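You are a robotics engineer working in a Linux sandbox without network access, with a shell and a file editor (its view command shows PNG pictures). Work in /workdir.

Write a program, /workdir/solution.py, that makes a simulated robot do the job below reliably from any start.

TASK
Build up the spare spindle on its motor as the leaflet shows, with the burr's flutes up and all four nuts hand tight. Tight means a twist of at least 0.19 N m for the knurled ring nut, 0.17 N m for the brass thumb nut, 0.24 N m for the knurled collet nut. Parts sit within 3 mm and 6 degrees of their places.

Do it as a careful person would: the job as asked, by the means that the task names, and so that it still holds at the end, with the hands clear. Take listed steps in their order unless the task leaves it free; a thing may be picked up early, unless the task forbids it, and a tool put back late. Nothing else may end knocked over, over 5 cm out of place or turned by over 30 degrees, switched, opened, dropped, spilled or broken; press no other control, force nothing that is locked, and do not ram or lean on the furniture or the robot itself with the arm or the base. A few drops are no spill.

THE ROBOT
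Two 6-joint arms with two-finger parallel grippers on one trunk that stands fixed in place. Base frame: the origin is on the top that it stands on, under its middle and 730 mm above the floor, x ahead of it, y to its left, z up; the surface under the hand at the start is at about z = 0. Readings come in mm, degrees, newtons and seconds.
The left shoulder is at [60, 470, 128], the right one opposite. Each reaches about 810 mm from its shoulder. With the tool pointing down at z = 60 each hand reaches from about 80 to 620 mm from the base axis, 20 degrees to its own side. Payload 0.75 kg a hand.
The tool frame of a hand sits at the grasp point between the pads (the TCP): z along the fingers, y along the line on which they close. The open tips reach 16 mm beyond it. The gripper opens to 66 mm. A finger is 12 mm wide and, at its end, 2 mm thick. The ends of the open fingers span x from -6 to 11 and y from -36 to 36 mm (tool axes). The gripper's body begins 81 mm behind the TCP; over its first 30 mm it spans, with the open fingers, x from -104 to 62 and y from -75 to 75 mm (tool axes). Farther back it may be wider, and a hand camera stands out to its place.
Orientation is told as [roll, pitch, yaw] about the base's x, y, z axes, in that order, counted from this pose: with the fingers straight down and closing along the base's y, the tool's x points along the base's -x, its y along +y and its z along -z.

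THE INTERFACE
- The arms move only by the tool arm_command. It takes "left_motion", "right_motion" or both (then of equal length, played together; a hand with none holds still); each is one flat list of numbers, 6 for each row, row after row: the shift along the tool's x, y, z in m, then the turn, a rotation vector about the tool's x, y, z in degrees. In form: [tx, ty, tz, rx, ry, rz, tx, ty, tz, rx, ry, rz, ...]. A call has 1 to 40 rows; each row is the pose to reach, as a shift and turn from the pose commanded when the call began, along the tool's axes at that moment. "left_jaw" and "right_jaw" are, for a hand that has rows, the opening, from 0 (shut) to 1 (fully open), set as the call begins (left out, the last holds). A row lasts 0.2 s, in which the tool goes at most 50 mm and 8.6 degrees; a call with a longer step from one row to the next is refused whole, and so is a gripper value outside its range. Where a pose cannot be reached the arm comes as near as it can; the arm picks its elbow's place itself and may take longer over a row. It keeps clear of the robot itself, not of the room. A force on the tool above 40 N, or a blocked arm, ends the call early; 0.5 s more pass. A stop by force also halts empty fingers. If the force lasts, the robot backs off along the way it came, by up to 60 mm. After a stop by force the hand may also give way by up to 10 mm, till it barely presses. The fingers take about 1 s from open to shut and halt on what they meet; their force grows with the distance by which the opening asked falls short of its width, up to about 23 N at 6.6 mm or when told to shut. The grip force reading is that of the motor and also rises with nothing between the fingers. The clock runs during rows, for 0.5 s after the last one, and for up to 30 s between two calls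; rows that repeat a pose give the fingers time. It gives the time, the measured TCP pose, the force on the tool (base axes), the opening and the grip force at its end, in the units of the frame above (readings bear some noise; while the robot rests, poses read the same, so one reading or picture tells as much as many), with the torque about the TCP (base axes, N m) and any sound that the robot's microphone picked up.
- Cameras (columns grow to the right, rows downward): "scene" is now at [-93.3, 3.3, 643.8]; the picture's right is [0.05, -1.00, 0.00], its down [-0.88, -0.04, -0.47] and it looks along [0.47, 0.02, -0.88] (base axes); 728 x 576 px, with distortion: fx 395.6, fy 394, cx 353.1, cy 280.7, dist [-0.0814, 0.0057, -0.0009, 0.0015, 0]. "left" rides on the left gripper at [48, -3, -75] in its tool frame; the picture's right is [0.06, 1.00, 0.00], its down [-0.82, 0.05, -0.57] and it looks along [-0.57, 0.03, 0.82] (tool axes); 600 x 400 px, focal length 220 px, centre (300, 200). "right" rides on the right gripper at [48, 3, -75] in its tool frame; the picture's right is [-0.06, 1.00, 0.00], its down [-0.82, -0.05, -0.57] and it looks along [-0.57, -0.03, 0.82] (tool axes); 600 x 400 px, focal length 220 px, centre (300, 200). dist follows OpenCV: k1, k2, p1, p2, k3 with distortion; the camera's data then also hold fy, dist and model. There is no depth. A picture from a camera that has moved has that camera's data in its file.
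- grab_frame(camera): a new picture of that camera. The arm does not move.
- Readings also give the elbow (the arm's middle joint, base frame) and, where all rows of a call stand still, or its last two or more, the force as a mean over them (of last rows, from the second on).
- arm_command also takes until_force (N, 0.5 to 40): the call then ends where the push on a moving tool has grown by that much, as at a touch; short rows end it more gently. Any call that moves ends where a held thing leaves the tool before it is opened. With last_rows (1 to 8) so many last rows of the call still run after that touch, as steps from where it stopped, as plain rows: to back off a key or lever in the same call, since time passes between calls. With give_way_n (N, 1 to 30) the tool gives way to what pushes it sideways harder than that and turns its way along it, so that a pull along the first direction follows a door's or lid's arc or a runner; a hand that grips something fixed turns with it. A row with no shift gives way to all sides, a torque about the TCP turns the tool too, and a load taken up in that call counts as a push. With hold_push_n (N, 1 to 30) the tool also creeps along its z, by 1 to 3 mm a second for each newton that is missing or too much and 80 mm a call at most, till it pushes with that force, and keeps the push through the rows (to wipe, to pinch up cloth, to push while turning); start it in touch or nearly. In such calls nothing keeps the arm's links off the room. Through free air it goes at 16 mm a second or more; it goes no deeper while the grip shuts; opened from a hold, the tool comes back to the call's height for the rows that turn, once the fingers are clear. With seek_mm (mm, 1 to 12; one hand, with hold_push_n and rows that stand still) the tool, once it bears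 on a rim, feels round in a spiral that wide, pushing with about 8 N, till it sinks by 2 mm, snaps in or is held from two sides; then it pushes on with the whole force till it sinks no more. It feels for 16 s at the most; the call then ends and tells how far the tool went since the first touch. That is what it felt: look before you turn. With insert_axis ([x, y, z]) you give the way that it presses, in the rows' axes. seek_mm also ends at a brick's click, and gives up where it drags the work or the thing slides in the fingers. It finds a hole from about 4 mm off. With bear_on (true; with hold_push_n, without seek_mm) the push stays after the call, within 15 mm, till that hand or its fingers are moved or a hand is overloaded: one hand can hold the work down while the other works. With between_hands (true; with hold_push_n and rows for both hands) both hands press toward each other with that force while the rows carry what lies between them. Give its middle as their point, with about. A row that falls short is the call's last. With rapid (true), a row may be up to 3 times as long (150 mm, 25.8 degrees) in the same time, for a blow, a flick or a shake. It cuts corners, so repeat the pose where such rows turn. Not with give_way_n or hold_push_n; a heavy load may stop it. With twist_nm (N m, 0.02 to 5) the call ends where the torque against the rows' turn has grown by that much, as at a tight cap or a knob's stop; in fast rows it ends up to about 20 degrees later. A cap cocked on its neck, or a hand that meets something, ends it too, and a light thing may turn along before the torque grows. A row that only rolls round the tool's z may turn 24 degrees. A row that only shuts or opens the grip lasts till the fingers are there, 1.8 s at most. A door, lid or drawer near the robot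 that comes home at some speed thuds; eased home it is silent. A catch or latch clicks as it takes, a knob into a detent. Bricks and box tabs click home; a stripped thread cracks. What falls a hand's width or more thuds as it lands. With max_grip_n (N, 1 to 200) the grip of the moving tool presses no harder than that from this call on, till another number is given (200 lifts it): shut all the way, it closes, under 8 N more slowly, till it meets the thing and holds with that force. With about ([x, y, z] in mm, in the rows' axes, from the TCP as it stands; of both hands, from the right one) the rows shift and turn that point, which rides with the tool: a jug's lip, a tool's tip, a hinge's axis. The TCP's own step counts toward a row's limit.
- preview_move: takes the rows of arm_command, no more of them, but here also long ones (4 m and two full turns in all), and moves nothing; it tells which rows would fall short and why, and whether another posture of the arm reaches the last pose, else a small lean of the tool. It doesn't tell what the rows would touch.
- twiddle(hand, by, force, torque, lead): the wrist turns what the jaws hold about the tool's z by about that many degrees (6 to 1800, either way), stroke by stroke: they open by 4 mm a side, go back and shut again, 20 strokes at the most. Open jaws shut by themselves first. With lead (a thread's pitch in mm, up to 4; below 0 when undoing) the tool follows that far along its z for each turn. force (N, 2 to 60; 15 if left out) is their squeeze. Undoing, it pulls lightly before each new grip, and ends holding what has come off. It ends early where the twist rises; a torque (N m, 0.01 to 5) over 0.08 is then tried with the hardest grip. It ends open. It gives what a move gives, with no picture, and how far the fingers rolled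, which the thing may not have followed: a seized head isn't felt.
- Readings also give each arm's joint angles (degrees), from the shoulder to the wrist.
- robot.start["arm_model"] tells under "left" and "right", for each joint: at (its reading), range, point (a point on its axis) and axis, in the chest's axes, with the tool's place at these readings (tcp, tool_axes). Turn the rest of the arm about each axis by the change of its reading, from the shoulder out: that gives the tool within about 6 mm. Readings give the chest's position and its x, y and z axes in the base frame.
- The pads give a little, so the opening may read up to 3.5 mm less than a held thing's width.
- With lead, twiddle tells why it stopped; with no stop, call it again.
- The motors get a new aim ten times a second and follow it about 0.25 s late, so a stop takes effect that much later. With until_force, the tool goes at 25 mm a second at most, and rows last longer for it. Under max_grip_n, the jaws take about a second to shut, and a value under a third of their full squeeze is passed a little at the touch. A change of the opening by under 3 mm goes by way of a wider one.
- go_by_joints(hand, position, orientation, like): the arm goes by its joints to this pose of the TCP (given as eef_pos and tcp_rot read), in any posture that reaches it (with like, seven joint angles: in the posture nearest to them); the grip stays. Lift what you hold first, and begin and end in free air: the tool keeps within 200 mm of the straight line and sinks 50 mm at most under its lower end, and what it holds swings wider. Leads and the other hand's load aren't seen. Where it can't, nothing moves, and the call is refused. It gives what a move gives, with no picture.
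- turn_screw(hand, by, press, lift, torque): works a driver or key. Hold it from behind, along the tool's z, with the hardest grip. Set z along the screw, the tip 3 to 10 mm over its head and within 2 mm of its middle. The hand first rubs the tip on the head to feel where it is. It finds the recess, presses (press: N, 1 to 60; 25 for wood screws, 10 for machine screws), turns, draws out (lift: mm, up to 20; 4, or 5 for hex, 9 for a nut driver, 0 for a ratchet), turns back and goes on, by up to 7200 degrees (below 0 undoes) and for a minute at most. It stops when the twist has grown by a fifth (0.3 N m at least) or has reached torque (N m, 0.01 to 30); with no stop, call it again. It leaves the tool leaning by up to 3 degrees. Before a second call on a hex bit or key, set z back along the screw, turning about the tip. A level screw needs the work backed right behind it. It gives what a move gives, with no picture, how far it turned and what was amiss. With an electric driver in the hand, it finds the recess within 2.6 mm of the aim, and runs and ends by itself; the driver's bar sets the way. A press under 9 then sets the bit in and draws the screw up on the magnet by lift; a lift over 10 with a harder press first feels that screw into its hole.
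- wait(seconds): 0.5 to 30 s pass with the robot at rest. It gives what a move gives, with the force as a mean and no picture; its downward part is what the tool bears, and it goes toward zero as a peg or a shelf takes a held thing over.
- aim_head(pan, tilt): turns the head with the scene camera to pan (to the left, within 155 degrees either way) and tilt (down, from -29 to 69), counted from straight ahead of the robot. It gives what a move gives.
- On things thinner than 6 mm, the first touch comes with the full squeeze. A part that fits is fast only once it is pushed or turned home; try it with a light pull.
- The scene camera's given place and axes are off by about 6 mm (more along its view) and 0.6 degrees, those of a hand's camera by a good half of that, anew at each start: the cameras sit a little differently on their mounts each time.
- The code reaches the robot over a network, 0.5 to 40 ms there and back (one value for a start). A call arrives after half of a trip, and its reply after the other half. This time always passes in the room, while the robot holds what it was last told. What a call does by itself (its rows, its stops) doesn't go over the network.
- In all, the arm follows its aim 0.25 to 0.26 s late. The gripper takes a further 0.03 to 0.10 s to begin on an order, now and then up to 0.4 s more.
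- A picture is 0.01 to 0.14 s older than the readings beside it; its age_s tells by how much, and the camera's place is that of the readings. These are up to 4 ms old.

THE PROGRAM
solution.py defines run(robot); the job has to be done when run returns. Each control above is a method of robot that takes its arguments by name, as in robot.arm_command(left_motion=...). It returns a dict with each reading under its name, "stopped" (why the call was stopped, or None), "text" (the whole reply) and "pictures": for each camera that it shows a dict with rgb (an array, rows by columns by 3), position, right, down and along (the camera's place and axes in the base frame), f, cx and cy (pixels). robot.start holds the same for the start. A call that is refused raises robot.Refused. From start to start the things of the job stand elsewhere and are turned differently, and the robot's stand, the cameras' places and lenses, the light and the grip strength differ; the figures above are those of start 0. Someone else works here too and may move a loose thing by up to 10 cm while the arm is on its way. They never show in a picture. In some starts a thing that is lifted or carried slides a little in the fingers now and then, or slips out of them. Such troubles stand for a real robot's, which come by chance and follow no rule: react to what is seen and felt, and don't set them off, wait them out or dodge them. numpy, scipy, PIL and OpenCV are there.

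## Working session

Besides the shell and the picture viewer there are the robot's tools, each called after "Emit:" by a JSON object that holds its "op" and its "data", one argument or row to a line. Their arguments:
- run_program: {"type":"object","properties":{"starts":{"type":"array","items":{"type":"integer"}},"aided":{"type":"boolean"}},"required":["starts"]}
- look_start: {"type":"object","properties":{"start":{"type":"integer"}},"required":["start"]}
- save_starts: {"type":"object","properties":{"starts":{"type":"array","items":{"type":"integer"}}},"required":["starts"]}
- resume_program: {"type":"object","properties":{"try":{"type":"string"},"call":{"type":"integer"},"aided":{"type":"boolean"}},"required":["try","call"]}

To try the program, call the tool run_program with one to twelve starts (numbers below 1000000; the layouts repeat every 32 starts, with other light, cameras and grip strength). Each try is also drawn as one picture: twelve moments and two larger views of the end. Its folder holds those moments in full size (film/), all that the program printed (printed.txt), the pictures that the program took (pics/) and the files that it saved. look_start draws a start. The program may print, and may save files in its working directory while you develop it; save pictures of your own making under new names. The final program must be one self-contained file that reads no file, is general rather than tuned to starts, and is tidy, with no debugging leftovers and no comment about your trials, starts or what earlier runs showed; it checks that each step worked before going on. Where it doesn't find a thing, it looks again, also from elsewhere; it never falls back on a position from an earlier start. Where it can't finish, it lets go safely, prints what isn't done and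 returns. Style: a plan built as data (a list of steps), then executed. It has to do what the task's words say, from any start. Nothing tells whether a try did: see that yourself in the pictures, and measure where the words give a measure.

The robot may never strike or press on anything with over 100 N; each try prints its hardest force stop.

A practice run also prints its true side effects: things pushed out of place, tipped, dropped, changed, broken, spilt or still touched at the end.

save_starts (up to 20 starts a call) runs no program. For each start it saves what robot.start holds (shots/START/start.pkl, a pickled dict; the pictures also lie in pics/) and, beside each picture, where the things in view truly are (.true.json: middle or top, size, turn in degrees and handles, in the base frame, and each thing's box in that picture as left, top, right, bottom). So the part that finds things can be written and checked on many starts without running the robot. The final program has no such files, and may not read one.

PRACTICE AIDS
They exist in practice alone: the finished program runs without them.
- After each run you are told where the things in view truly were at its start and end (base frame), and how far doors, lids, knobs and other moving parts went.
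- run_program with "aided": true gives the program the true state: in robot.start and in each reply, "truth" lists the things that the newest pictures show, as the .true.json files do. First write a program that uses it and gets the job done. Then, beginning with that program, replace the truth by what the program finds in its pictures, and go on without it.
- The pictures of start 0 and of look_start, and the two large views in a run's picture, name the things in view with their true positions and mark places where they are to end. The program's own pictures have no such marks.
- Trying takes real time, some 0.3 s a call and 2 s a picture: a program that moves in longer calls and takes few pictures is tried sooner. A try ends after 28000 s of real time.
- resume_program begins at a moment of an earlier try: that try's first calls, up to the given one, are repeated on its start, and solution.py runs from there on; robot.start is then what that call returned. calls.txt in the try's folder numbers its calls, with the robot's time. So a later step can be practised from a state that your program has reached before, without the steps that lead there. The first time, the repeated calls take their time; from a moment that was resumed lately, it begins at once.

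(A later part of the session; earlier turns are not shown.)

```bash
cd /workdir; cat dev/g_find.py; cat dev/i_bench.py
```

```text
from f_plan import *

# ---------------------------------------------------------------- finding things


def head_view(robot, gaze):
    robot.aim_head(pan=gaze[0], tilt=gaze[1])
    picture = robot.grab_frame(camera="scene")["pictures"]["scene"]
    return View(picture, camera_of(picture))


def find_motor(view):
    """The motor's pose in the base frame, from a head picture placed in that frame; None if it isn't seen."""
    r, g, b = np.moveaxis(view.soft, 2, 0)
    blue = cv2.morphologyEx(((b > 1.35 * r + 4) & (b > 1.12 * g)).astype(np.uint8), cv2.MORPH_CLOSE, np.ones((9, 9)))
    _, _, stats, middles = cv2.connectedComponentsWithStats(blue)
    best = None
    for k in 1 + np.argsort(-stats[1:, cv2.CC_STAT_AREA])[:3]:
        body = Body(RIG, shift(*view.on_level(middles[k], 20)[:2]) @ shift(25))
        for size, swing_ in ((60, 12), (12, 3), (4, 1)):
            steps = np.array([(x, y, 0, 0, 0, a) for x in np.linspace(-size, size, 21)
                              for y in np.linspace(-size, size, 21) for a in np.linspace(-swing_, swing_, 9)])
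            body.T = nudged(body.T, steps[edge_scores(body, [view], steps, spacing=6).argmax()])
        found = fit(body, [view], spread_of(8, 8, 8, 0.7, 0.7, 2), reaches=(5, 4, 3, 2, 1.5))
        if best is None or found.share * found.count > best.share * best.count:
            best = found
    return best.T if best and best.share > 0.3 else None


def find_leaflet(view):
    """The pose of the leaflet's foot, behind the board, from the rim of its white sheet; None if it isn't seen."""
    points, out = SHEET.solids[0].outline(0, 0, 25)
    white, at = view.soft.min(2), np.array([190.0, 0.0, 0.0])
    for half, step, width in (((60, 420, 6), (6, 6, 2), 6), ((6, 6, 2), (1, 1, 0.25), 3)):
        tries = at + np.array(list(itertools.product(*(np.arange(-h, h + 0.1, s) for h, s in zip(half, step)))))
        poses = np.array([pose(rz(a), (x, y, 0)) @ SHEET_LEAN for x, y, a in tries])
        inner, outer = (view.read(white, view.project(np.einsum("mij,nj->mni", poses[:, :3, :3], points + side * out)
                                                      + poses[:, None, :3, 3])) for side in (-width, width))
        scores = np.clip((inner - outer) / 25, -0.5, 1).mean(1)
        at = tries[scores.argmax()]
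    return pose(rz(at[2]), (*at[:2], 0)) @ shift(-2.5) if scores.max() > 0.45 else None


def downhill(xy, radius):
    """The way down if there is a step in the ground within the radius, else None."""
    ways = level(np.arange(0, 360, 15))[:, :2]
    heights = ground(xy + ways * radius)
    return heading((heights.mean() - heights) @ ways) if np.ptp(heights) else None


def tipped(azimuth, tilt):
    return turn(level(azimuth + 90) * tilt)


def stances(kind, slope, askew):
    """The ways a part may rest, as (rotation, whether it rests flat): also down a slope, or askew on some other thing."""
    ends = (0,) if kind.either_way or kind in (SHIELD, BURR) else (0, 180)
    spins = [rz(a) for a in ((0,) if kind.round else range(0, 180, 12))]
    found = [(ry(end) @ spin, True) for end in ends for spin in spins]
    if kind is not SHIELD:
        found += [(tipped(a, kind.lying) @ rz(a + roll), True) for a in range(0, 180 if kind.either_way else 360, 15)
                  for roll in ((0,) if kind.round else (-15, 0, 15))]
    if askew or slope is not None:
        tilts = {SHIELD: (12,) if askew else (8,), HOUSING: (15,)}.get(kind, (15, 30, 48, 68))
        ways = (0,) if not kind.round else (0, -30, 30, 180, 150, 210) if kind.width < 20 else (0, -30, 30)
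        found += [(tipped(azimuth, tilt) @ ry(end) @ spin, False) for tilt in tilts for end in ends for spin in spins
                  for azimuth in (range(0, 360, 36) if askew else np.add(ways, slope))]
    return found


def resting_spread(part, shift_=3.0, turn_=6.0):
    """How far a part may be from where it is thought to rest; one that rests flat keeps its height and tilt."""
    tilt = 1.5 if 0.03 < abs(part.T[2, 2]) < 0.5 else 0.4
    spread = spread_of(shift_, shift_, 0.3, tilt, tilt, turn_) if part.flat else spread_of(*[shift_] * 3, *[turn_] * 3)
    return spread_about(spread, inv(part.T) @ pose(p=part.middle)) + spread_of(0, 0, 0, 0, 0, turn_)


def evidence(part, views, covers, steps=np.zeros((1, 6))):
    """How much the pictures speak for a part, at each of some nudges."""
    return edge_scores(part, views, steps, covers, 3.0, 0.2)


def standing_out(part, view):
    """By how much more its colour fills the part's outline than the band round it."""
    hull = carry(part.T, np.concatenate([solid.hull for solid in part.shape.solids]))
    band = 1 + round(4 * view.f / norm(view.eye - part.middle))
    inside, around = (view.outline(hull, grow) & view.open > 0 for grow in (0, band))
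    inside, around = (tints(view)[part.kind.colour][area].sum() / (area.sum() + 20) for area in (inside, around & ~inside))
    return max(0.0, inside - 2 * around)


def refined(part, views, covers, shift_=3.0, turn_=6.0):
    """The part laid on the edges of the pictures, and scored by those that it meets and misses, and by its colour."""
    spread, start = resting_spread(part, shift_, turn_), part.T
    for size in (1.0, 0.1):
        steps = scatter(spread * size, 500)
        start = nudged(start, steps[edge_scores(Body(part.shape, start), views, steps, covers, 3.0).argmax()])
    found = fit(part, views, 2 * spread, covers, (3, 2, 1.5, 1.5), start)
    part.T, part.share = found.T, found.share
    colours = [standing_out(part, view) for view in views if view.shows(part.middle[None], covers)[0]]
    part.score = found.count * (found.share - 0.35 + 0.04 * part.flat) + 10 * len(colours) * min(colours, default=0)
    return part


def locate(kind, views, xy, radius, covers, askew=False, floor=0.0):
    """The likeliest pose of a part of this kind near xy; the views come with the best one first."""
    span = np.arange(-radius, radius + 0.1, max(1.5, radius / 8))
    grid = np.array([(x, y, z) for x in span for y in span for z in (0, -4, 4)])
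    slope, rough = None if floor else downhill(xy, kind.shape.radius + 5), []
    for R, flat in stances(kind, slope, askew):
        part = Part(kind, rested(kind.shape, R, xy, floor))
        ways = grid[::3] if flat else grid
        if flat:
            ways = np.c_[ways[:, :2], ground(xy + ways[:, :2], floor) - carry(part.T, kind.shape.skin(4)[0])[:, 2].min()]
        scores = evidence(part, views[:3], (), np.c_[ways @ R, np.zeros_like(ways)])
        rough.append((scores.max(), shift(*ways[scores.argmax()]) @ part.T, flat))
    rough.sort(key=lambda entry: -entry[0])
    chosen = [(shift(*BURR_HOLE, MAT), False)] if kind is BURR and norm(np.subtract(xy, BURR_HOLE)) < radius + 15 else []
    for _, T, flat in rough:
        if all(angle(T[:3, 2], S[:3, 2]) > 25 or not kind.round and angle(T[:3, 0], S[:3, 0]) > 15 for S, _ in chosen):
            if len(chosen) < (6 if flat and abs(T[2, 2]) > 0.99 else 4):
                chosen.append((T, flat))
    near = np.array(list(itertools.product(*np.linspace(kind.shape.low - 8, kind.shape.high + 8, 4).T)))
    near = carry(chosen[0][0], near)
    covers = [body for body in covers if any(view.shows(near, [body]).sum() < view.shows(near).sum() for view in views)]
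    best = max((refined(Part(kind, T, flat), views, covers) for T, flat in chosen), key=lambda part: part.score)
    if best.flat and best.share < SURE and (askew or slope is not None):
        best = max(best, refined(Part(kind, best.T, False), views, covers), key=lambda part: part.score)
    return best


def perches(bodies):
    """Points on the level tops of these bodies where a part that was dropped may stay."""
    obstacles, found = Obstacles(bodies), []
    for body in bodies:
        points, normals = body.shape.skin(6)
        points = carry(body.T, points[normals[:, 2] > 0.9])
        for point in points[(points[:, 2] > FLANGE - 1) & (obstacles.distance(points + 5 * UP) > 4.5)]:
            if all(norm((point - other) * (1, 1, 5)) > 15 for other in found):
                found.append(point)
    return found


CELL = 3.0
FIELD = np.stack(np.meshgrid(np.arange(-321, 340, CELL), np.arange(-522, 520, CELL), indexing="ij"), -1)
PLACES = np.dstack([FIELD, ground(FIELD.reshape(-1, 2)).reshape(FIELD.shape[:2])])


@dataclass
class Clue:
    """What gives parts of some kinds away: a patch of a colour and size, at one of some heights above the ground."""
    kinds: tuple
    colour: str
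    radius: float
    heights: tuple = (5, 20)


# In this order the parts are looked for.
CLUES = (Clue((BEARING,), "red", 20), Clue((RING_NUT,), "blue", 18), Clue((DUST_RING,), "orange", 17),
         Clue((BURR,), "purple", 5), Clue((SPACER, THUMB_NUT), "brass", 15), Clue((SHIELD,), "black", 38),
         Clue((HOUSING,), "odd", 30, (20, 76)), Clue((COLLET_NUT, COLLET, DOWEL), "odd", 8),
         Clue((DOWEL,), "upright", 0))
SURE = 0.62               # a share of its edges that leaves little doubt about a part


@functools.lru_cache(24)
def tints(view):
    """Masks of the colours that the parts have; the green mat serves to judge them."""
    soft, mat = view.soft, PLACES[::4, ::4][PLACES[::4, ::4, 2] == MAT]
    mat = mat[view.shows(mat + UP, [Body(RIG, np.eye(4))])]
    green = np.median(view.read(soft, view.project(mat)), 0) if len(mat) > 40 else (130, 150, 135)
    r, g, b = np.moveaxis(np.log(soft / np.float32(green) + 0.03), 2, 0)
    red, blue, light = r - g, b - g, (r + g + b) / 3
    steel = (red > 0.045) & (red < 0.19) & (blue > 0.01) & (blue < 0.17)
    edgy = cv2.morphologyEx((norm(view.grain, axis=2) > 0.3).astype(np.uint8), cv2.MORPH_CLOSE, np.ones((5, 5))) > 0
    return {"blue": (red < -0.12) & (blue > 0.3), "orange": (red > 0.42) & (blue < -0.2) & (blue > -1.15 * red),
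            "brass": (blue < -0.38) & (blue < -1.3 * red), "red": (red > 0.38) & (np.abs(blue) < 0.14),
            "purple": (red > 0.25) & (blue > 0.2), "black": steel & (light < -0.3), "steel": steel & (light > -0.45),
            "odd": steel & (soft.max(2) < 245) | edgy}


def bare(view, bodies):
    """A mask of where the picture should show nothing but the table, the mat and unknown things."""
    free = view.open & view.outline(np.r_[PLACES[::13, ::15], PLACES[::13, ::15] + 30 * UP].reshape(-1, 3))
    for body, solid in ((body, solid) for body in bodies for solid in body.shape.solids):
        if solid is not BOARD:
            free &= 1 - view.outline(carry(body.T, solid.hull), 4)
    rims = view.project(np.concatenate([BOARD.outline(BOARD.r, z, 1.0)[0] for z in (0, MAT / 2, MAT)]))
    u, v = rims[(rims > 0).all(1) & (rims < view.size - 1).all(1)].round().astype(int).T
    lines = np.zeros_like(free)
    lines[v, u] = 1
    return free & (1 - cv2.dilate(lines, np.ones((7, 7))))


def spots(views, bodies, clue, count):
    """The places where most views agree on an unknown patch that suits the clue, the clearest first."""
    tally, seen = np.zeros((2, len(clue.heights), *FIELD.shape[:2]))
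    for view in views:
        free, near = bare(view, bodies), np.minimum(view.f / norm(PLACES - view.eye, axis=2), 1.0)
        for k, height in enumerate(clue.heights):
            uv = view.project(PLACES + height * UP)
            seen[k] += near * view.read(free, uv)
            tally[k] += near * view.read(free & tints(view)[clue.colour], uv)
    disc = cv2.getStructuringElement(cv2.MORPH_ELLIPSE, (2 * round(clue.radius / CELL) + 1,) * 2).astype(float)
    votes = cv2.filter2D((tally / (seen + 0.2)).max(0), -1, disc / disc.sum(), borderType=cv2.BORDER_CONSTANT)
    found = []
    while len(found) < count and votes.max() > (0.25 if clue.colour == "odd" else 0.04):
        found.append(FIELD.reshape(-1, 2)[votes.argmax()])
        votes[norm(FIELD - found[-1], axis=2) < clue.radius + 16] = 0
    return found


def nearest_views(views, xy, covers, count=4, floor=0.0):
    """The views that show a place best."""
    points = np.r_[xy, ground(np.array([xy]), floor)] + np.array([(9, 0, 8), (-9, 0, 8), (0, 9, 8), (0, -9, 8), (0, 0, 20)])
    merits = [view.shows(points, covers).mean() * view.f / norm(view.eye - points[-1]) for view in views]
    return [views[k] for k in np.argsort(merits)[::-1][:count] if merits[k] > 0.3 * max(merits)]


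def comb(kind, views, bodies, count):
    """The places where the edges of the pictures best suit a slim part that stands upright."""
    offsets = np.array(list(itertools.product(np.arange(-12, 12, 1.5), repeat=2)))
    obstacles, found = Obstacles(bodies), []
    for block in FIELD[8::16, 8::16].reshape(-1, 2):
        near = nearest_views(views, block, bodies[:1], 5)
        for xy in block + list(itertools.product((-12, 12), repeat=2)) if near else ():
            feet = np.c_[xy + offsets, ground(xy + offsets)]
            feet = feet[obstacles.distance(feet + 8 * UP) > kind.width / 2]
            if len(feet):
                scores = evidence(Part(kind, shift(*xy, MAT)), near, (), np.c_[feet - (*xy, MAT), 0 * feet])
                found.append((scores.max(), feet[scores.argmax(), :2]))
    chosen = []
    for score, xy in sorted(found, key=lambda entry: -entry[0]):
        if score > 0 and len(chosen) < count and all(norm(xy - other) > 12 for other in chosen):
            chosen.append(xy)
    return chosen


def suspects(views, bodies, clue, count, vain):
    """Places that are worth trying by this clue, other than those that were tried in vain."""
    count += 3 if clue.colour in ("odd", "upright") else 1
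    if clue.colour == "upright":
        places = comb(*clue.kinds, views, bodies, count + len(vain))
    else:
        places = spots(views, bodies, clue, count + len(vain))
    places = [xy for xy in places if all(norm(xy - other) > 12 for other in vain)]
    return [np.array(BURR_HOLE, float)] * (BURR in clue.kinds) + places[:count]


def search(views, covers, known, phantoms=()):
    """The parts of the kit that these pictures show, besides the known ones; and places that need a closer look."""
    parts, unclear = list(known), []
    for clue in CLUES:
        lacking = {kind: kind.count - sum(part.kind is kind for part in parts) for kind in clue.kinds}
        count, options, radius = sum(lacking.values()), [], 7 + clue.radius / 2
        vain = [part.middle[:2] for part in phantoms if part.kind in lacking]
        for xy in suspects(views, covers + parts, clue, count, vain) if count else ():
            sure = [part for part in options if part.share > SURE]
            if len(sure) >= count and len(lacking) == 1:
                break
            if not any(norm(part.middle[:2] - xy) < part.shape.radius + 6 for part in sure):
                if near := nearest_views(views, xy, covers):
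                    options += [locate(kind, near, xy, radius, covers + parts) for kind in lacking if lacking[kind]]
        for part in sorted(options, key=lambda part: -part.score):
            if lacking[part.kind] and not any(part.meets(other) for other in parts) and all(
                    norm(part.middle[:2] - xy) > 12 for xy in vain):
                if part.share > 0.42 and part.score > 18:
                    lacking[part.kind] -= 1
                    parts.append(part)
                elif part.score > 0:
                    unclear.append(part)
    return parts[len(known):], sorted(unclear, key=lambda part: -part.score)
from h_grip import *

# ---------------------------------------------------------------- the bench

RESTS = {"left": np.array([-12.0, -35.0, 112.0, 0.0, 100.0, 0.0]), "right": np.array([12.0, -35.0, 112.0, 0.0, 100.0, 0.0])}
GAZES = ((3, 55), (3, 65), (20, 50), (-15, 50))

# Views that cover the bench: (point looked at, azimuth, lean, distance).
SURVEY = {
    "left": (((0, 130, MAT), -65, -5, 330), ((-130, 200, 0), -100, -10, 260), ((40, 350, 0), -25, -10, 270),
             ((180, 220, 0), -35, 0, 250), ((150, 20, MAT), -75, 10, 250)),
    "right": (((0, -130, MAT), 65, -5, 330), ((-130, -190, 0), 100, -10, 250), ((10, -340, 0), 30, -10, 250),
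              ((120, -230, MAT), 60, -10, 240), ((130, -60, MAT), 75, 10, 250))}
# The points on its own side that a hand looks at from close by when something is missing.
SWEEP = ((-110, 10), (-130, 160), (-110, 310), (20, 340), (150, 300), (20, 170), (150, 150), (150, 10))
CONVINCING = 22           # a score that no stray edges reach from close by


class Bench:
    """The robot, and what it knows of the things before it. Poses are told on the board, from the motor's place."""

    def __init__(self, robot):
        self.robot = robot
        self.motor, self.board = Body(MOTOR, np.eye(4)), Body(KIT_BOARD, np.eye(4))
        self.motor_pushed = False                 # since it was last seen from both sides
        self.leaflet, self.parts = [], []
        self.views, self.unclear = [], []         # pictures since a part was last moved, and what they leave open
        self.phantoms = []                        # what seemed to be parts, but was none from close by
        motor = next((T for gaze in GAZES if (T := find_motor(head_view(robot, gaze))) is not None), None)
        if motor is None:
            raise Trouble("the motor is not in sight")
        stand = inv(pose(rz(heading(motor[:3, 0])), (*motor[:2, 3], 0)))
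        self.fixtures = fixtures(stand)
        self.arms = {hand: Arm(robot, hand, stand) for hand in HANDS}

    def now(self): return max(arm.reply['time'] for arm in self.arms.values()), self.robot.n  # dev
    def bodies(self, *but):
        return [self.motor, self.board] + self.fixtures + self.leaflet + [part for part in self.parts if part not in but]

    def covers(self):
        """What may hide a loose part, other than loose parts."""
        return [self.motor, self.board] + self.fixtures[1:] + self.leaflet

    def backdrop(self):
        """What has edges that could pass for those of a part."""
        return [self.motor, self.board, Body(BOLT_HEADS, self.motor.T)] + self.leaflet[:1]

    def built(self):
        return [self.motor] + [part for part in self.parts if part.fitted]

    def loose(self, kind=None):
        return [part for part in self.parts if not part.fitted and kind in (None, part.kind)]

    def forget(self, part):
        self.parts.remove(part)
        self.views, self.unclear = [], [part]

    # -- moving

    def go(self, arm, goal):
        """Takes an arm to a posture, with the other one out of its way."""
        if goal is not RESTS[arm.hand]:
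            self.rest(arm)
        path = route(arm, goal, self.bodies(), 22 if len(arm.sights) > 1 else 50)
        arm.sag *= 0.4
        stopped = arm.follow(path + path[-1:] * 2, None if arm.load else JAW)
        if stopped:
            raise Trouble(f"the {arm.hand} arm was stopped on its way: {stopped}")

    def rest(self, *but):
        for arm in self.arms.values():
            if arm not in but and np.abs(arm.q - RESTS[arm.hand]).max() > 8:
                self.go(arm, RESTS[arm.hand])

    # -- looking

    def look(self, arm, between_fingers=False, at_motor=False):
        """A picture from a hand, placed by the motor and the board in it."""
        view = arm.snap()
        covers = self.parts + ([Body(arm.load.shape, arm.tool @ arm.load.T)] if arm.load else [])
        keep_look(self, arm, view, covers)  # dev
        view.motor = self.motor_in(arm, view, covers) if at_motor else None
        if view.motor is not None and norm(between(self.motor.T, view.motor)) > 2.0:
            self.motor_pushed = True
            self.move_motor(view.motor)
        arm.sight(view, Body(Group(self.board, self.motor), np.eye(4)), covers)
        if between_fingers:
            view.unmask()
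        view.discount(self.backdrop(), covers)
        return view

    def motor_in(self, arm, view, covers):
        """Where on the board a picture shows the motor, which the work may have pushed; None if it doesn't tell."""
        if len(arm.sights) < 6 or norm(view.eye - self.motor.middle) > 300:
            return None
        spread = 4 * arm.expected(view)[1]
        board = fit(self.board, [view], spread, covers + [self.motor], (3, 2, 1.5), spacing=4)
        if board.share < 0.75 or board.count < 90:
            return None
        motor, pushed = Body(MOTOR, board.T @ self.motor.T), spread_of(5, 5, 0.01, 0.01, 0.01, 3)
        spread = np.linalg.inv(np.linalg.inv(spread) + board.sharpness)
        steps = np.array([(x, y, 0, 0, 0, a) for x in range(-12, 13) for y in range(-12, 13) for a in range(-8, 9)])
        afar = nudged(motor.T, steps[edge_scores(motor, [view], steps, covers, 6).argmax()])
        near, far = (fit(motor, [view], spread + pushed, covers, (3, 2, 1.5, 1.5), start, 4) for start in (motor.T, afar))
        found = far if far.share > near.share + 0.1 else near
        if found.count < 135 or found.share < 0.48:
            return None
        spread = spread + np.linalg.inv(0.3 * found.sharpness + np.linalg.inv(100 * (spread + pushed)))
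        x, y, *_, yaw = pushed @ np.linalg.solve(pushed + spread, between(motor.T, found.T))
        return self.motor.T @ pose(rz(yaw), (x, y, 0))

    def move_motor(self, T):
        move = T @ inv(self.motor.T)
        for body in self.built():
            body.T = move @ body.T
        log('  MOTOR', between(np.eye(4), self.motor.T)[[0, 1, 5]], true(self, Kind('spindle motor', *[0] * 5), np.zeros(3)))  # dev

    def look_round_motor(self, height, lean):
        target = self.motor.T[:3, 3] + height * UP
        return [view for arm, swerve in itertools.product(self.arms.values(), (-30, 30))
                for view in self.look_at(arm, target, heading(-arm.foot[:3, 3]) + swerve, lean, 210)]

    def settle_motor(self):
        """Finds the place of a motor that has been pushed, from both sides."""
        views = self.look_round_motor(70, 25) if self.motor_pushed else []
        if steps := [between(self.motor.T, view.motor) for view in views if view.motor is not None]:
            self.move_motor(nudged(self.motor.T, np.mean(steps, 0)))
        self.motor_pushed = False

    def look_over(self, gaze):
        """Adds a picture from the head."""
        self.rest()
        view = head_view(self.robot, gaze)
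        if (motor := find_motor(view)) is not None:
            view.camera = inv(motor) @ view.camera
            if not self.leaflet and (foot := find_leaflet(view)) is not None:
                self.leaflet = [Body(SHEET, foot @ SHEET_LEAN), Body(SHEET_FOOT, foot)]
            view.discount(self.backdrop())
            self.views.append(view)
            keep(view, 'head')  # dev

    def look_at(self, arm, target, azimuth, lean, distance, margin=24.0, but=()):
        """Adds a picture from a hand; none if the hand cannot get there."""
        target, margin = np.array(target, float), margin if arm.sights else 70
        goal = viewpoint(arm, target, self.bodies(*but), azimuth, lean, distance, margin)
        if goal is None:
            return []
        try:
            self.go(arm, goal)
        except Trouble:
            log('  NO VIEW', __import__('sys').exc_info()[1])  # dev
            return []
        self.views.append(self.look(arm, at_motor=target[2] > 60 and norm(target[:2]) < 60))
        keep(self.views[-1], 'survey' if distance > 235 else 'near', at=target)  # dev
        return self.views[-1:]

    def nearer_arm(self, point):
        return min(self.arms.values(), key=lambda arm: norm(point - arm.foot[:3, 3]))

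    def survey(self, swerve=0):
        for hand in HANDS:
            for target, azimuth, lean, distance in SURVEY[hand]:
                self.look_at(self.arms[hand], target, azimuth + swerve, lean, distance, 30)

    def sweep(self, arm, swerve):
        """Looks over an arm's side from close by; from higher up while the housing, the tallest part, is missing."""
        side, distance = np.sign(arm.foot[1, 3]), 190 if any(part.kind is HOUSING for part in self.parts) else 235
        for x, y in SWEEP:
            target = np.array([x, side * y, MAT])
            self.look_at(arm, target, heading(target - arm.foot[:3, 3]) + side * swerve, 10, distance, 40)

    def note_parts(self):
        found, self.unclear = search(self.views, self.covers(), self.parts, self.phantoms)
        self.parts += found
        log('  found', [(p.kind.name[-8:], p.middle.round().tolist(), round(p.tilt), round(p.share, 2)) for p in found], 'unclear', [(p.kind.name[-8:], p.middle.round().tolist(), round(p.score)) for p in self.unclear])  # dev

    def take_stock(self):
        """Finds the leaflet and the parts."""
        for gaze in GAZES:
            if not self.leaflet:
                self.look_over(gaze)
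        self.survey()
        self.fixtures = fixtures(np.mean([arm.foot @ inv(arm.shoulder) for arm in self.arms.values()], 0))
        self.note_parts()
        for kind in KINDS:
            with contextlib.suppress(Trouble):
                self.seek(kind, kind.count, (0,))

    def seek(self, kind, count, swerves=(0, -40)):
        """Looks further and further afield until so many loose parts of a kind are known."""
        def enough():
            self.note_parts()
            guesses = []
            for guess in self.unclear:
                if guess.kind is kind and all(norm(guess.middle - other.middle) > 20 for other in guesses):
                    guesses.append(guess)
            for guess in guesses[:3]:
                if len(self.loose(kind)) < count and not any(guess.meets(part) for part in self.parts):
                    self.inspect(guess)
            return len(self.loose(kind)) >= count

        if len(self.loose(kind)) >= count:
            return
        for last in [part for part in self.unclear if part.kind is kind and not self.views]:
            arm = self.nearer_arm(last.middle)
            self.look_at(arm, last.middle, heading(last.middle - arm.foot[:3, 3]), -10, 300)
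            if enough():
                return
        for gaze, swerve in zip(GAZES, swerves):
            if swerve or len(self.views) < 8:
                self.views, self.phantoms = [], [] if swerve else self.phantoms
                self.look_over(gaze)
                self.survey(swerve)
                self.parts = [part for part in self.parts if part.fitted]
            if enough():
                return
            for hand in reversed(HANDS):
                self.sweep(self.arms[hand], 35 + 1.5 * swerve)
                if enough():
                    return
            if part := self.fallen_on_motor(kind):
                self.parts.append(part)
                return
        raise Hopeless(f"the {kind.name} is nowhere to be seen")

    def fallen_on_motor(self, kind):
        """A part of this kind that lies somewhere on top of the motor, or None."""
        built, views = self.built(), self.look_round_motor(130, 5)
        for view in views:
            view.discount(built)
        options = [locate(kind, near, at[:2], 10, built, floor=at[2])
                   for at in perches(built) if (near := nearest_views(views, at[:2], built, floor=at[2]))]
        log('  perched', *[(p.middle.round(), round(p.tilt), round(p.share, 2), round(p.score)) for p in sorted(options, key=lambda p: -p.score)[:3]], true(self, kind, np.array([0, 0, 150])))  # dev
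        options = [part for part in options if part.share > 0.5 and part.score > CONVINCING
                   and not any(map(part.meets, built))]
        return max(options, key=lambda part: part.score, default=None)

    def inspect(self, part):
        """Looks closely at a part, from two sides unless it plainly stands upright; None if it isn't there."""
        arm, views, found = self.nearer_arm(part.middle), [], part
        azimuth, covers = heading(part.middle - arm.foot[:3, 3]), self.covers() + [p for p in self.parts if p is not part]
        props = Obstacles([body for body in covers if body is not self.board])
        kinds = next(clue.kinds for clue in CLUES if part.kind in clue.kinds)
        kinds = [kind for kind in kinds if kind is part.kind or sum(p.kind is kind for p in self.parts) < kind.count]
        for swerve, lean in ((0, 25), (80, 0), (-80, 0)):
            views += self.look_at(arm, found.middle, azimuth + swerve, lean, 115 + 1.5 * part.shape.radius, but=[part])
            if views:
                askew = len(views) > 1 and found.share < SURE and props.distance(found.middle[None])[0] < found.shape.radius
                options = [locate(kind, views, part.middle[:2], 8, covers, askew) for kind in kinds]
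                found = max(options, key=lambda option: option.score)
                log('  inspect', found.kind.name, found.middle, round(angle(found.T[:3, 2], UP)), found.flat, round(found.share, 2), round(found.score), true(self, found.kind, found.middle))  # dev
                keep(views[-1], 'inspect', bodies=[(found.kind.name, found.T)])  # dev
                plain = found.flat and found.tilt < 3 and found.score > 2 * CONVINCING
                if found.share > SURE and found.score > CONVINCING and (plain or len(views) > 1) or found.score < 2:
                    break
        if found.share < 0.3 or found.score < (CONVINCING if len(views) < 3 else 0.8 * CONVINCING):
            if part in self.parts:
                self.forget(part)
            self.phantoms.append(part)
            return None
        self.parts = [other for other in self.parts if other is not part] + [found]
        return found

    def fetchable(self, kind, xy):
        """A loose part of this kind, just seen from close by; of two, the one that lies to the side of xy."""
        self.seek(kind, 1)
        part = max(self.loose(kind), key=lambda part: (part.middle[2] > FLANGE, part.middle[1] * np.sign(xy[1] + 0.5)))
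        if part.middle[2] > FLANGE:
            return part
        found = self.inspect(part)
        if found is None or found.kind is not kind:
            raise Lost(f"the {kind.name} is not where it was")
        return found
```

```bash
cd /workdir; cat dev/e_parts.py; cat dev/h_grip.py; cat /tmp/prop.py; cat dev/findtest2.py
```

```text
from d_arm import *

# ---------------------------------------------------------------- the kit

MAT, FLANGE, SHAFT_STEP, SHAFT_TOP, STUD_TOP = 12.0, 94.1, 164.5, 216.5, 190.5
STUDS, DOWEL_HOLES = ((0, 49), (0, -49)), ((28, 28), (-28, -28))
BURR_HOLE = (95, -290)

BOARD = Solid(0, MAT, 1, (128, 338), (15.2, 0), rims=(False, True))
RACK = Solid(MAT, 24.2, 3, (17.2, 97), (95, -209.7), rims=(False, True), holes_below=(),
             holes=((95, -130, 4.1), (95, -180, 4.1), (95, -235, 7.5), (*BURR_HOLE, 4.1)))
PLATE = Solid(MAT, 20.2, 2, (56.9, 66.8), rims=(False, True))
KIT_BOARD = Shape(BOARD, RACK, Solid(MAT, 12.3, 0.2, (7, 75), (-103.8, 0), rims=(False, True)))
MOTOR = Shape(
    PLATE,
    Solid(20, 78.5, 5, (30, 35), rims=(False, False)),
    Solid(78.5, FLANGE, 5.5, (32.5, 54.5), holes=tuple((*at, 4.7) for at in DOWEL_HOLES), holes_below=()),
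    Solid(FLANGE, SHAFT_STEP, 12.3),
    Solid(SHAFT_STEP, SHAFT_TOP, 10.7, holes=((0, 0, 8.5),), holes_below=(), rims=(False, True)),
    *(Solid(FLANGE, STUD_TOP, 2.7, at=at) for at in STUDS))
BOLT_HEADS = Shape(*(Solid(20.2, 23, 5.5, at=at, lines=((23, 2.5),)) for at in itertools.product((-47.3, 47.3), (-57, 57))))
RIG = Shape(*KIT_BOARD.solids, *MOTOR.solids)

SHEET = Shape(Solid(-3, 0, 0.2, (148.5, 210), (148.5, 0), rims=(False, True)))
SHEET_FOOT = Shape(Solid(0, 6, 1, (96, 210), (96, 0)))
SHEET_LEAN = pose(ry(-60.3), (0, 0, 6))


def ring(height, outer, inner, **more):
    return Solid(0, height, outer, holes=((0, 0, inner),), bevel=1.15, **more)


@dataclass(eq=False)
class Kind:
    """A sort of part. Its frame is at the middle of its foot, with z along its axis."""
    name: str
    count: int
    colour: str
    shape: Shape
    width: float                  # where it is pinched
    heights: tuple                # at which it may be pinched, the best one first
    either_way: bool = False      # it is the same upside down
    round: bool = True            # else it is the same after half a turn
    lying: float = 90.0           # its tilt when it lies on its side


DOWEL = Kind("steel dowel", 2, "steel", Shape(Solid(0, 29.8, 3.8, bevel=0.9)), 8, (24, 15), either_way=True)
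SHIELD = Kind("end shield", 1, "black", Shape(
    Solid(0, 10.2, 5, (33, 54.8), holes=tuple((*at, 4.3) for at in STUDS) + tuple((*at, 5) for at in DOWEL_HOLES),
          holes_below=()),
    Solid(10.2, 22, 23, holes=((0, 0, 13.5),), holes_below=())), 46, (17,), round=False)
BEARING = Kind("ball bearing", 2, "red", Shape(ring(12, 23.4, 12.7, lines=((12, 15.8), (12, 19.9), (0, 15.8), (0, 19.9)))),
               47, (7,), either_way=True)
SPACER = Kind("brass spacer", 1, "brass", Shape(ring(15.75, 16.95, 13)), 34, (9,), either_way=True)
RING_NUT = Kind("knurled ring nut", 1, "blue", Shape(ring(10.8, 19.6, 12.9)), 40, (6.5,), either_way=True)
HOUSING = Kind("nose housing", 1, "steel", Shape(
    Solid(0, 76, 29, holes=((0, 0, 11.8),), holes_below=((0, 0, 24.4),), bevel=0.5),
    *(Solid(66.3, 76, 2, (9, 15), (0, side * 43), holes=((0, side * 49, 4.9),), holes_below=((0, side * 49, 3.8),))
      for side in (1, -1))), 58, (64, 48, 38, 30), round=False)
THUMB_NUT = Kind("brass thumb nut", 2, "brass", Shape(
    Solid(0, 4, 6.8, holes_below=((0, 0, 3.4),)),
    Solid(4, 14.7, 10.6, holes=((0, 0, 3.4),), holes_below=(), bevel=0.7)), 22, (10,))
DUST_RING = Kind("dust ring", 1, "orange", Shape(ring(9.75, 18.85, 11.2)), 38, (6,), either_way=True)
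COLLET = Kind("spring collet", 1, "steel", Shape(
    Solid(0, 19, 6.2, r_top=8.5, holes_below=((0, 0, 4.5),), rims=(True, False)),
    Solid(19, 27, 8.5, r_top=7.95, holes=((0, 0, 3.2),), holes_below=(), rims=(False, True))), 17, (23, 15), lying=84)
BURR = Kind("gold trimming burr", 1, "purple", Shape(
    Solid(0, 35.5, 2.75), Solid(35.5, 41.1, 4.25), Solid(41.1, 61.9, 3.95, rims=(False, True))), 8, (52,), lying=88)
COLLET_NUT = Kind("knurled collet nut", 1, "black", Shape(
    Solid(0, 20, 15.65, holes_below=((0, 0, 11),)),
    Solid(20, 24, 14.7, r_top=14.15, holes=((0, 0, 5.5),), holes_below=(), rims=(False, True))), 32, (13,))
KINDS = (SHIELD, HOUSING, BEARING, RING_NUT, DUST_RING, BURR, SPACER, THUMB_NUT, COLLET_NUT, COLLET, DOWEL)


class Part(Body):
    """A part of the kit, where it is thought to be."""

    def __init__(self, kind, T, flat=True):
        super().__init__(kind.shape, T)
        self.kind, self.flat = kind, flat
        self.score, self.share, self.fitted = 0.0, 0.0, False

    @property
    def tilt(self):
        tilt = angle(self.T[:3, 2], UP)
        return min(tilt, 180 - tilt) if self.kind.either_way else tilt

    def meets(self, other):
        """Whether the two would take up the same room."""
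        return Obstacles([other]).room(self.shape.cloud, self.T) < -3


def ground(xy, floor=0.0):
    """The height of what a loose part would rest on, unless a floor lies above that."""
    heights = np.zeros(len(xy))
    for solid in (BOARD, RACK, PLATE):
        heights[(np.abs(xy - solid.at) < np.add(solid.core, solid.r)).all(1)] = solid.z1
    return np.maximum(heights, floor)


def rested(shape, R, xy, floor=0.0):
    """The pose of a shape turned by R and let down with its middle over xy."""
    T = pose(R, np.r_[xy, 0] - R @ shape.middle)
    points = carry(T, shape.skin(4)[0])
    return shift(z=(ground(points[:, :2], floor) - points[:, 2]).max()) @ T


def fixtures(stand):
    """What the arms must keep off besides the kit: the table, the walls and the robot's own mast and feet."""
    room = Shape(Solid(-40, 0, 1, (900, 1200)),
                 Solid(0, 1200, 1, (900, 50), (0, 640)), Solid(0, 1200, 1, (50, 1200), (430, 0)))
    mast = Shape(Solid(0, 25, 58, at=(8, 0)), Solid(0, 700, 32))
    foot = ((15, 108, (0, 0), 0), (110, 80, (0, 0), 0), (190, 70, (0, 0), 0), (58, 12, (55, 40), 130))
    feet = Shape(*(Solid(0, top, r, core, (x - back, y)) for x, y, _ in SHOULDERS.values() for top, r, core, back in foot))
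    return [Body(room, np.eye(4)), Body(mast, stand), Body(feet, stand)]
from g_find import *

# ---------------------------------------------------------------- choosing a grip

BACK_OFF = 50.0           # from where the open hand looks at what it is about to take
LIFT = 26.0
SPARES = (14.0, 7.0)      # by which the jaws open wider than a part: as a rule, and in a tight spot
REACHES = (6, 4.5, 3, 1.5, 0, -1.5, -3)
FLIP = pose(ry(180))


def pinch(spin, lean, height, reach):
    """The tool's pose in a part's frame; the fingertips reach so far past the part's axis."""
    return facing(spin, lean, (0, 0, height)) @ shift(-min(2.0, abs(lean) / 10), 0, reach - TIP)


def opening_for(kind, spare=SPARES[0]):
    return min(JAW, kind.width + spare)


def strain(arm, T):
    """How awkward a tool pose is for an arm; infinite out of its reach."""
    q = arm.rough_joints(T)
    room = joint_room(q)
    if room < 3:
        return np.inf
    return (max(0, 42 - q[2]) / 7 + max(0, q[2] - 140) / 8 + max(0, 35 - q[4]) / 8 + max(0, 12 - room) / 8
            + abs(q[3]) / 45 + abs(q[5]) / 200 + max(0, abs(q[5]) - 100) / 20)


@dataclass
class Place:
    """Where a part is to go, straight down from above. Heights are those of its foot."""
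    at: tuple
    seat: float               # where it comes to rest
    ledges: tuple = ()        # where it may catch on its way, from the top down
    guide: float = 0.0        # the height on the part that has to be led best
    turns: range = range(0, 360, 10)      # by which it may be turned about its axis
    stance: np.ndarray = field(default_factory=lambda: np.eye(3))
    cost: float = 0.0
    base: Body = None         # what the place is on, if that may be pushed about

    def pose(self, spin=0.0, height=None):
        """The pose of a part there, on its seat or at another height."""
        T = pose(self.stance @ rz(spin), (*self.at, self.seat if height is None else height))
        return self.base.T @ T if self.base else T

    @property
    def top(self):
        return max(self.ledges, default=self.seat)


@dataclass
class Grip:
    """A way to take a part and to bring it to a place."""
    arm: Arm
    take: np.ndarray          # the tool's pose as it takes the part
    opening: float
    hold: np.ndarray          # the part's pose in the tool's frame
    place: Place
    spin: float               # of the part at its place
    cost: float


def ways_to_put(arm, kind, hold, place):
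    """The spins of a held part at a place that the arm can reach, each after its cost."""
    found = []
    for spin in place.turns:
        tool = place.pose(spin) @ inv(hold)
        if tool[2, 2] < 0 and (abs(tool[2, 1]) < 0.09 or not kind.round or place.stance[2, 2] > 0.7):
            found.append((max(strain(arm, tool), 0.8 * strain(arm, shift(z=place.top - place.seat + 16) @ tool)), spin))
    return [entry for entry in found if entry[0] < np.inf]


def best_put(arm, kind, hold, places, obstacles):
    """For a part that is held so, the best (cost, place, spin); None if there is no room at any."""
    best, gaps = None, (kind.width, opening_for(kind))
    ways = [(cost + place.cost, place, spin) for place in places for cost, spin in ways_to_put(arm, kind, hold, place)]
    for cost, place, spin in sorted(ways, key=lambda entry: entry[0])[:60]:
        if best and cost > best[0]:
            break
        tool = place.pose(spin, place.seat + 0.5) @ inv(hold)
        tips, rest = hand_room(arm, tool, gaps, obstacles)
        if tips > 0.8 and rest > 3:
            cost += max(0, 2.5 - tips) + max(0, 10 - rest) / 2
            if best is None or cost < best[0]:
                cost += max(0, 3 - hand_room(arm, tool @ shift(z=-40), gaps[1:], obstacles)[1])
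            if best is None or cost < best[0]:
                best = cost, place, spin
    return best


def pinches(part, arms, leans):
    """All pinches of a part that an arm can reach, as (cost, arm, the part's pose, spin, lean, height)."""
    kind, found = part.kind, []
    for T in [part.T] + [part.T @ shift(z=kind.shape.high[2]) @ FLIP] * kind.either_way:
        up = T[2, :3]
        first = heading(up) if norm(up[:2]) > 0.05 else 0 if not kind.round else -heading(T[:3, 0])
        for spin, lean in itertools.product(first + np.arange(0, 360, 15), leans):
            R = T[:3, :3] @ facing(spin, lean)[:3, :3]
            if R[2, 2] > -0.35 or abs(R[2, 1]) > 0.45:
                continue
            for arm, (rank, height) in itertools.product(arms, enumerate(kind.heights)):
                tool = T @ pinch(spin, lean, height, 4)
                if (cost := strain(arm, tool)) < np.inf:
                    cost = (max(cost, strain(arm, tool @ shift(z=-BACK_OFF)) - 1, strain(arm, shift(z=LIFT) @ tool) - 1)
                            + leans[lean] + 0.4 * rank
                            + 8 * abs(R[2, 1]) + 3.4 * (1 + R[2, 2]))
                    found.append((cost, arm, T, spin, lean, height))
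    return sorted((entry for entry in found if entry[0] < np.inf), key=lambda entry: entry[0])


def choose_grip(part, places, arms, bodies, leans, shunned=(), spare=SPARES[0]):
    """The best way to bring a part to one of the places in one go, or None. Tool poses that failed are shunned."""
    kind, best, puts = part.kind, None, {}
    gaps, obstacles, itself = (kind.width, opening_for(kind, spare)), Obstacles(bodies), Obstacles([part])
    least = min((place.cost for place in places), default=None)
    for cost, arm, T, spin, lean, height in pinches(part, arms, leans) if places else ():
        if best and cost + least + 0.5 > best.cost:
            break
        for reach in REACHES:
            hold = inv(pinch(spin, lean, height, reach))
            take = T @ inv(hold)
            key = arm.hand, lean, height, reach, round(spin) * (not kind.round)
            if puts.get(key, True) is None:
                continue
            if min(itself.room(cloud, take, 3) for cloud in hand_clouds(kind.width + 6)) < 2.0:
                continue
            tips, rest = hand_room(arm, take, gaps, obstacles)
            if rest < 1.5 and reach == REACHES[0] and hand_room(arm, take @ shift(z=-9), gaps, obstacles)[1] < 3:
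                break
            if tips < 1.0 or rest < 3 or min(hand_room(arm, take @ shift(z=-BACK_OFF), (JAW,), obstacles)) < 5:
                continue
            if min(min(hand_room(arm, take @ shift(z=-back), gaps[1:], obstacles)) for back in (12, 28)) < 1.0:
                continue
            if key not in puts:
                puts[key] = best_put(arm, kind, inv(pinch(spin * (not kind.round), lean, height, reach)), places, obstacles)
            if puts[key]:
                total = cost + puts[key][0] + (REACHES[0] - reach) / 4 + max(0, 1.8 - tips) + max(0, 10 - rest) / 2
                total += sum(max(0, 6 - norm(between(take, other)) / 10) for other in shunned)
                if best is None or total < best.cost:
                    if arm.refuses(take):
                        break
                    best = Grip(arm, take, gaps[1], hold, puts[key][1], puts[key][2] - spin * kind.round, total)
                if tips > 1.8:
                    break
    return best


def free_spots(kind, arms, bodies, count):
    """Level spots with room for a part and a hand, first those that suit all of these arms."""
    obstacles, found, size = Obstacles(bodies), [], kind.shape.radius
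    round_it = np.concatenate([r * level(np.arange(0, 360, 20)) for r in (0, size / 2, size + 10, size + 26)])
    spots_ = PLACES[30:-30:8, 50:-50:8].reshape(-1, 3)
    for part in (body for body in bodies if isinstance(body, Part)):
        spots_ = spots_[norm((spots_ - part.middle)[:, :2], axis=1) > size + part.shape.radius + 12]
    for at in spots_:
        if at[2] <= MAT and downhill(at[:2], size + 8) is None and obstacles.distance(at + 7 * UP + round_it).min() > 6:
            strains = [min(strain(arm, facing(heading(at - arm.foot[:3, 3]), lean, at + 25 * UP)) + lean / 25
                           for lean in (0, 25)) for arm in arms]
            crowding = max(0, 110 - obstacles.distance(at + [115 * UP])[0]) / 12
            found.append((np.minimum(strains, 7).sum() + crowding + (at[2] < MAT), at[:2]))
    chosen = []
    for _, xy in sorted(found, key=lambda entry: entry[0]):
        if len(chosen) < count and all(norm(xy - other) > 70 for other in chosen):
            chosen.append(xy)
    return chosen


def standing_places(kind, arms, bodies):
    """Places for a part on its foot: some for both arms, and one that is handy for each."""
    spots_ = free_spots(kind, arms, bodies, 4) + [xy for arm in arms for xy in free_spots(kind, [arm], bodies, 1)]
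    return [Place(tuple(xy), ground(xy[None])[0]) for xy in spots_]


def lying_places(kind, arms, bodies):
    """Places for a part on its side, with its top towards an arm, which can then stand it up."""
    places = []
    for arm in arms:
        for xy in free_spots(kind, [arm], bodies, 3):
            azimuth = heading(arm.foot[:2, 3] - xy)
            T = rested(kind.shape, tipped(azimuth, kind.lying) @ rz(azimuth), xy)
            places.append(Place(tuple(T[:2, 3]), T[2, 3], turns=range(0, 360, 10 if kind.round else 180), stance=T[:3, :3]))
    return places


EASY_LEANS = {lean: (abs(lean - 20) / 30) ** 2 for lean in range(-20, 71, 10)}
WIDE_LEANS = EASY_LEANS | {lean: -lean / 15 for lean in range(-60, -29, 10)}
ALL_LEANS = {lean: abs(abs(lean) - 90) / 60 for lean in range(-150, 151, 10) if abs(lean) > 35}
DETOUR = 5.0              # the cost of putting a part down on the way


def cheapest(*grips):
    return min(filter(None, grips), key=lambda grip: grip.cost, default=None)


def plan_grip(part, place, leans, arms, bodies, shunned=()):
    """The next grip that gets a part to its place: straight there, or first to where it can be taken better."""
    kind = part.kind

    def direct(part, *more):
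        return choose_grip(part, [place], arms, bodies, leans, *more)

    def standing_up(part, *more):
        return choose_grip(part, stops, arms, bodies, WIDE_LEANS, *more)

    def priced(places, *ways):
        """Those places from which the part can go on, with what that costs."""
        for stop in places:
            onward = cheapest(*(way(Part(kind, stop.pose())) for way in ways))
            stop.cost = DETOUR + onward.cost if onward else np.inf
        return [stop for stop in places if stop.cost < np.inf]

    stops = sides = None
    for spare in SPARES:
        best = direct(part, shunned, spare)
        if not best or best.cost > 10:
            stops = stops or priced(standing_places(kind, arms, bodies), direct)
            best = cheapest(best, standing_up(part, shunned, spare))
        if part.T[2, 2] < 0.9 and (not best or best.cost > 14):
            sides = sides or priced(lying_places(kind, arms, bodies), direct, standing_up)
            best = cheapest(best, choose_grip(part, sides, arms, bodies, ALL_LEANS, shunned, spare))
        if best:
            return best
    return None
import sys,glob,re;sys.path.insert(0,'/tmp')
from show import *
B=Obstacles([Body(MOTOR,np.eye(4)),Body(KIT_BOARD,np.eye(4)),fixtures(np.eye(4))[0]])
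for r in sorted(glob.glob('/workdir/runs/02[01345]_start*')):
    L=[l for l in open(r+'/log.txt') if re.search(r'\]\s+inspect ',l)];D=[]
    with open(r+'/views.pkl','rb') as f:
        while True:
            try:d=pickle.load(f)
            except Exception:break
            if d['tag']=='inspect':D.append(d['bodies'][0])
    for i,(l,(n,T)) in enumerate(zip(L,D)):
        last=i+1==len(D) or D[i+1][0]!=n or norm(D[i+1][1][:3,3]-T[:3,3])>40
        m=re.search(r'\] (\d+) False (\S+) (\S+) TRUE \[(.*?)\] tilt (\d+)',l)
        if m and (last or 'dowel' in n):
            P=carry(T,K[n].shape.skin(1.5)[0]);g=B.distance(P);low=P[:,2].min();up=P[:,2]>low+3
            over=(ground(P[:,:2])>ground(P[:,:2]).min());vg=(P[:,2]-ground(P[:,:2]))[over].min() if over.any() else 99
            print(r[14:].replace('_start','.'),n[-8:],m[1],'true',m[5],m[2],m[3],'low %.1f up %.1f over %.1f'%(g[~up].min(),g[up].min(),vg))
import sys,os;sys.path.insert(0,os.environ.get('SRC','/workdir/dev'));os.chdir('/tmp')
from devtools import *
from truth import things
K={k.name:k for k in KINDS}
def survey_views(run):
    V=[]
    with open(f'/workdir/runs/{run}/views.pkl','rb') as f:
        while len(V)<14:
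            d=pickle.load(f)
            if d['tag'] not in('head','survey'):break
            v=View(dict(rgb=cv2.imdecode(d['rgb'],1),f=d['f'],cx=d['centre'][0]+.5,cy=d['centre'][1]+.5),d['camera']);v.open=cv2.imdecode(d['open'],0);v.tag=d['tag'];V.append(v)
    return V
for r in sys.argv[1:]:
    V=survey_views(r);T,m=things(int(r.split('start')[1])%32);L=find_leaflet([v for v in V if v.tag=='head'][-1])
    B=[Body(MOTOR,np.eye(4)),Body(KIT_BOARD,np.eye(4))]+fixtures(shift(-m[0],-m[1]))[1:]+[Body(SHEET,L@SHEET_LEAN),Body(SHEET_FOOT,L)]
    for v in V:v.discount([Body(BOLT_HEADS,np.eye(4))],B[:1])
    t=time.time();P,U=search(V,B,[]);out=f'{r} {time.time()-t:.0f}s {len(P)} minscore {min(p.score for p in P):.0f}'
    for t in T:
        if t['name'] not in K:continue
        k=K[t['name']];C=[p for p in P if p.kind is k and norm((p.middle-t['p'])[:2])<15]
        if not C:out+=f" | MISSED {k.name[-8:]} {t['p'].round()} {t['tilt']} unclear#{[i for i,u in enumerate([u for u in U if u.kind is k]) if norm((u.middle-t['p'])[:2])<15]}";continue
        p=C[0];P.remove(p);tilt=angle(p.T[:3,2],UP);tt=t['tilt']
        if k.either_way:tilt,tt=min(tilt,180-tilt),min(tt,180-tt)
        if abs(tilt-tt)>15 or norm((p.middle-t['p'])[:2])>5:out+=f" | off {k.name[-8:]} {tt}->{tilt:.0f} {(p.middle-t['p']).round()}"
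    for p in P:out+=f' | FALSE {p.kind.name[-8:]} {p.middle.round()} {p.tilt:.0f} {p.share:.2f} {p.score:.0f}'
    print(out,flush=True)
```

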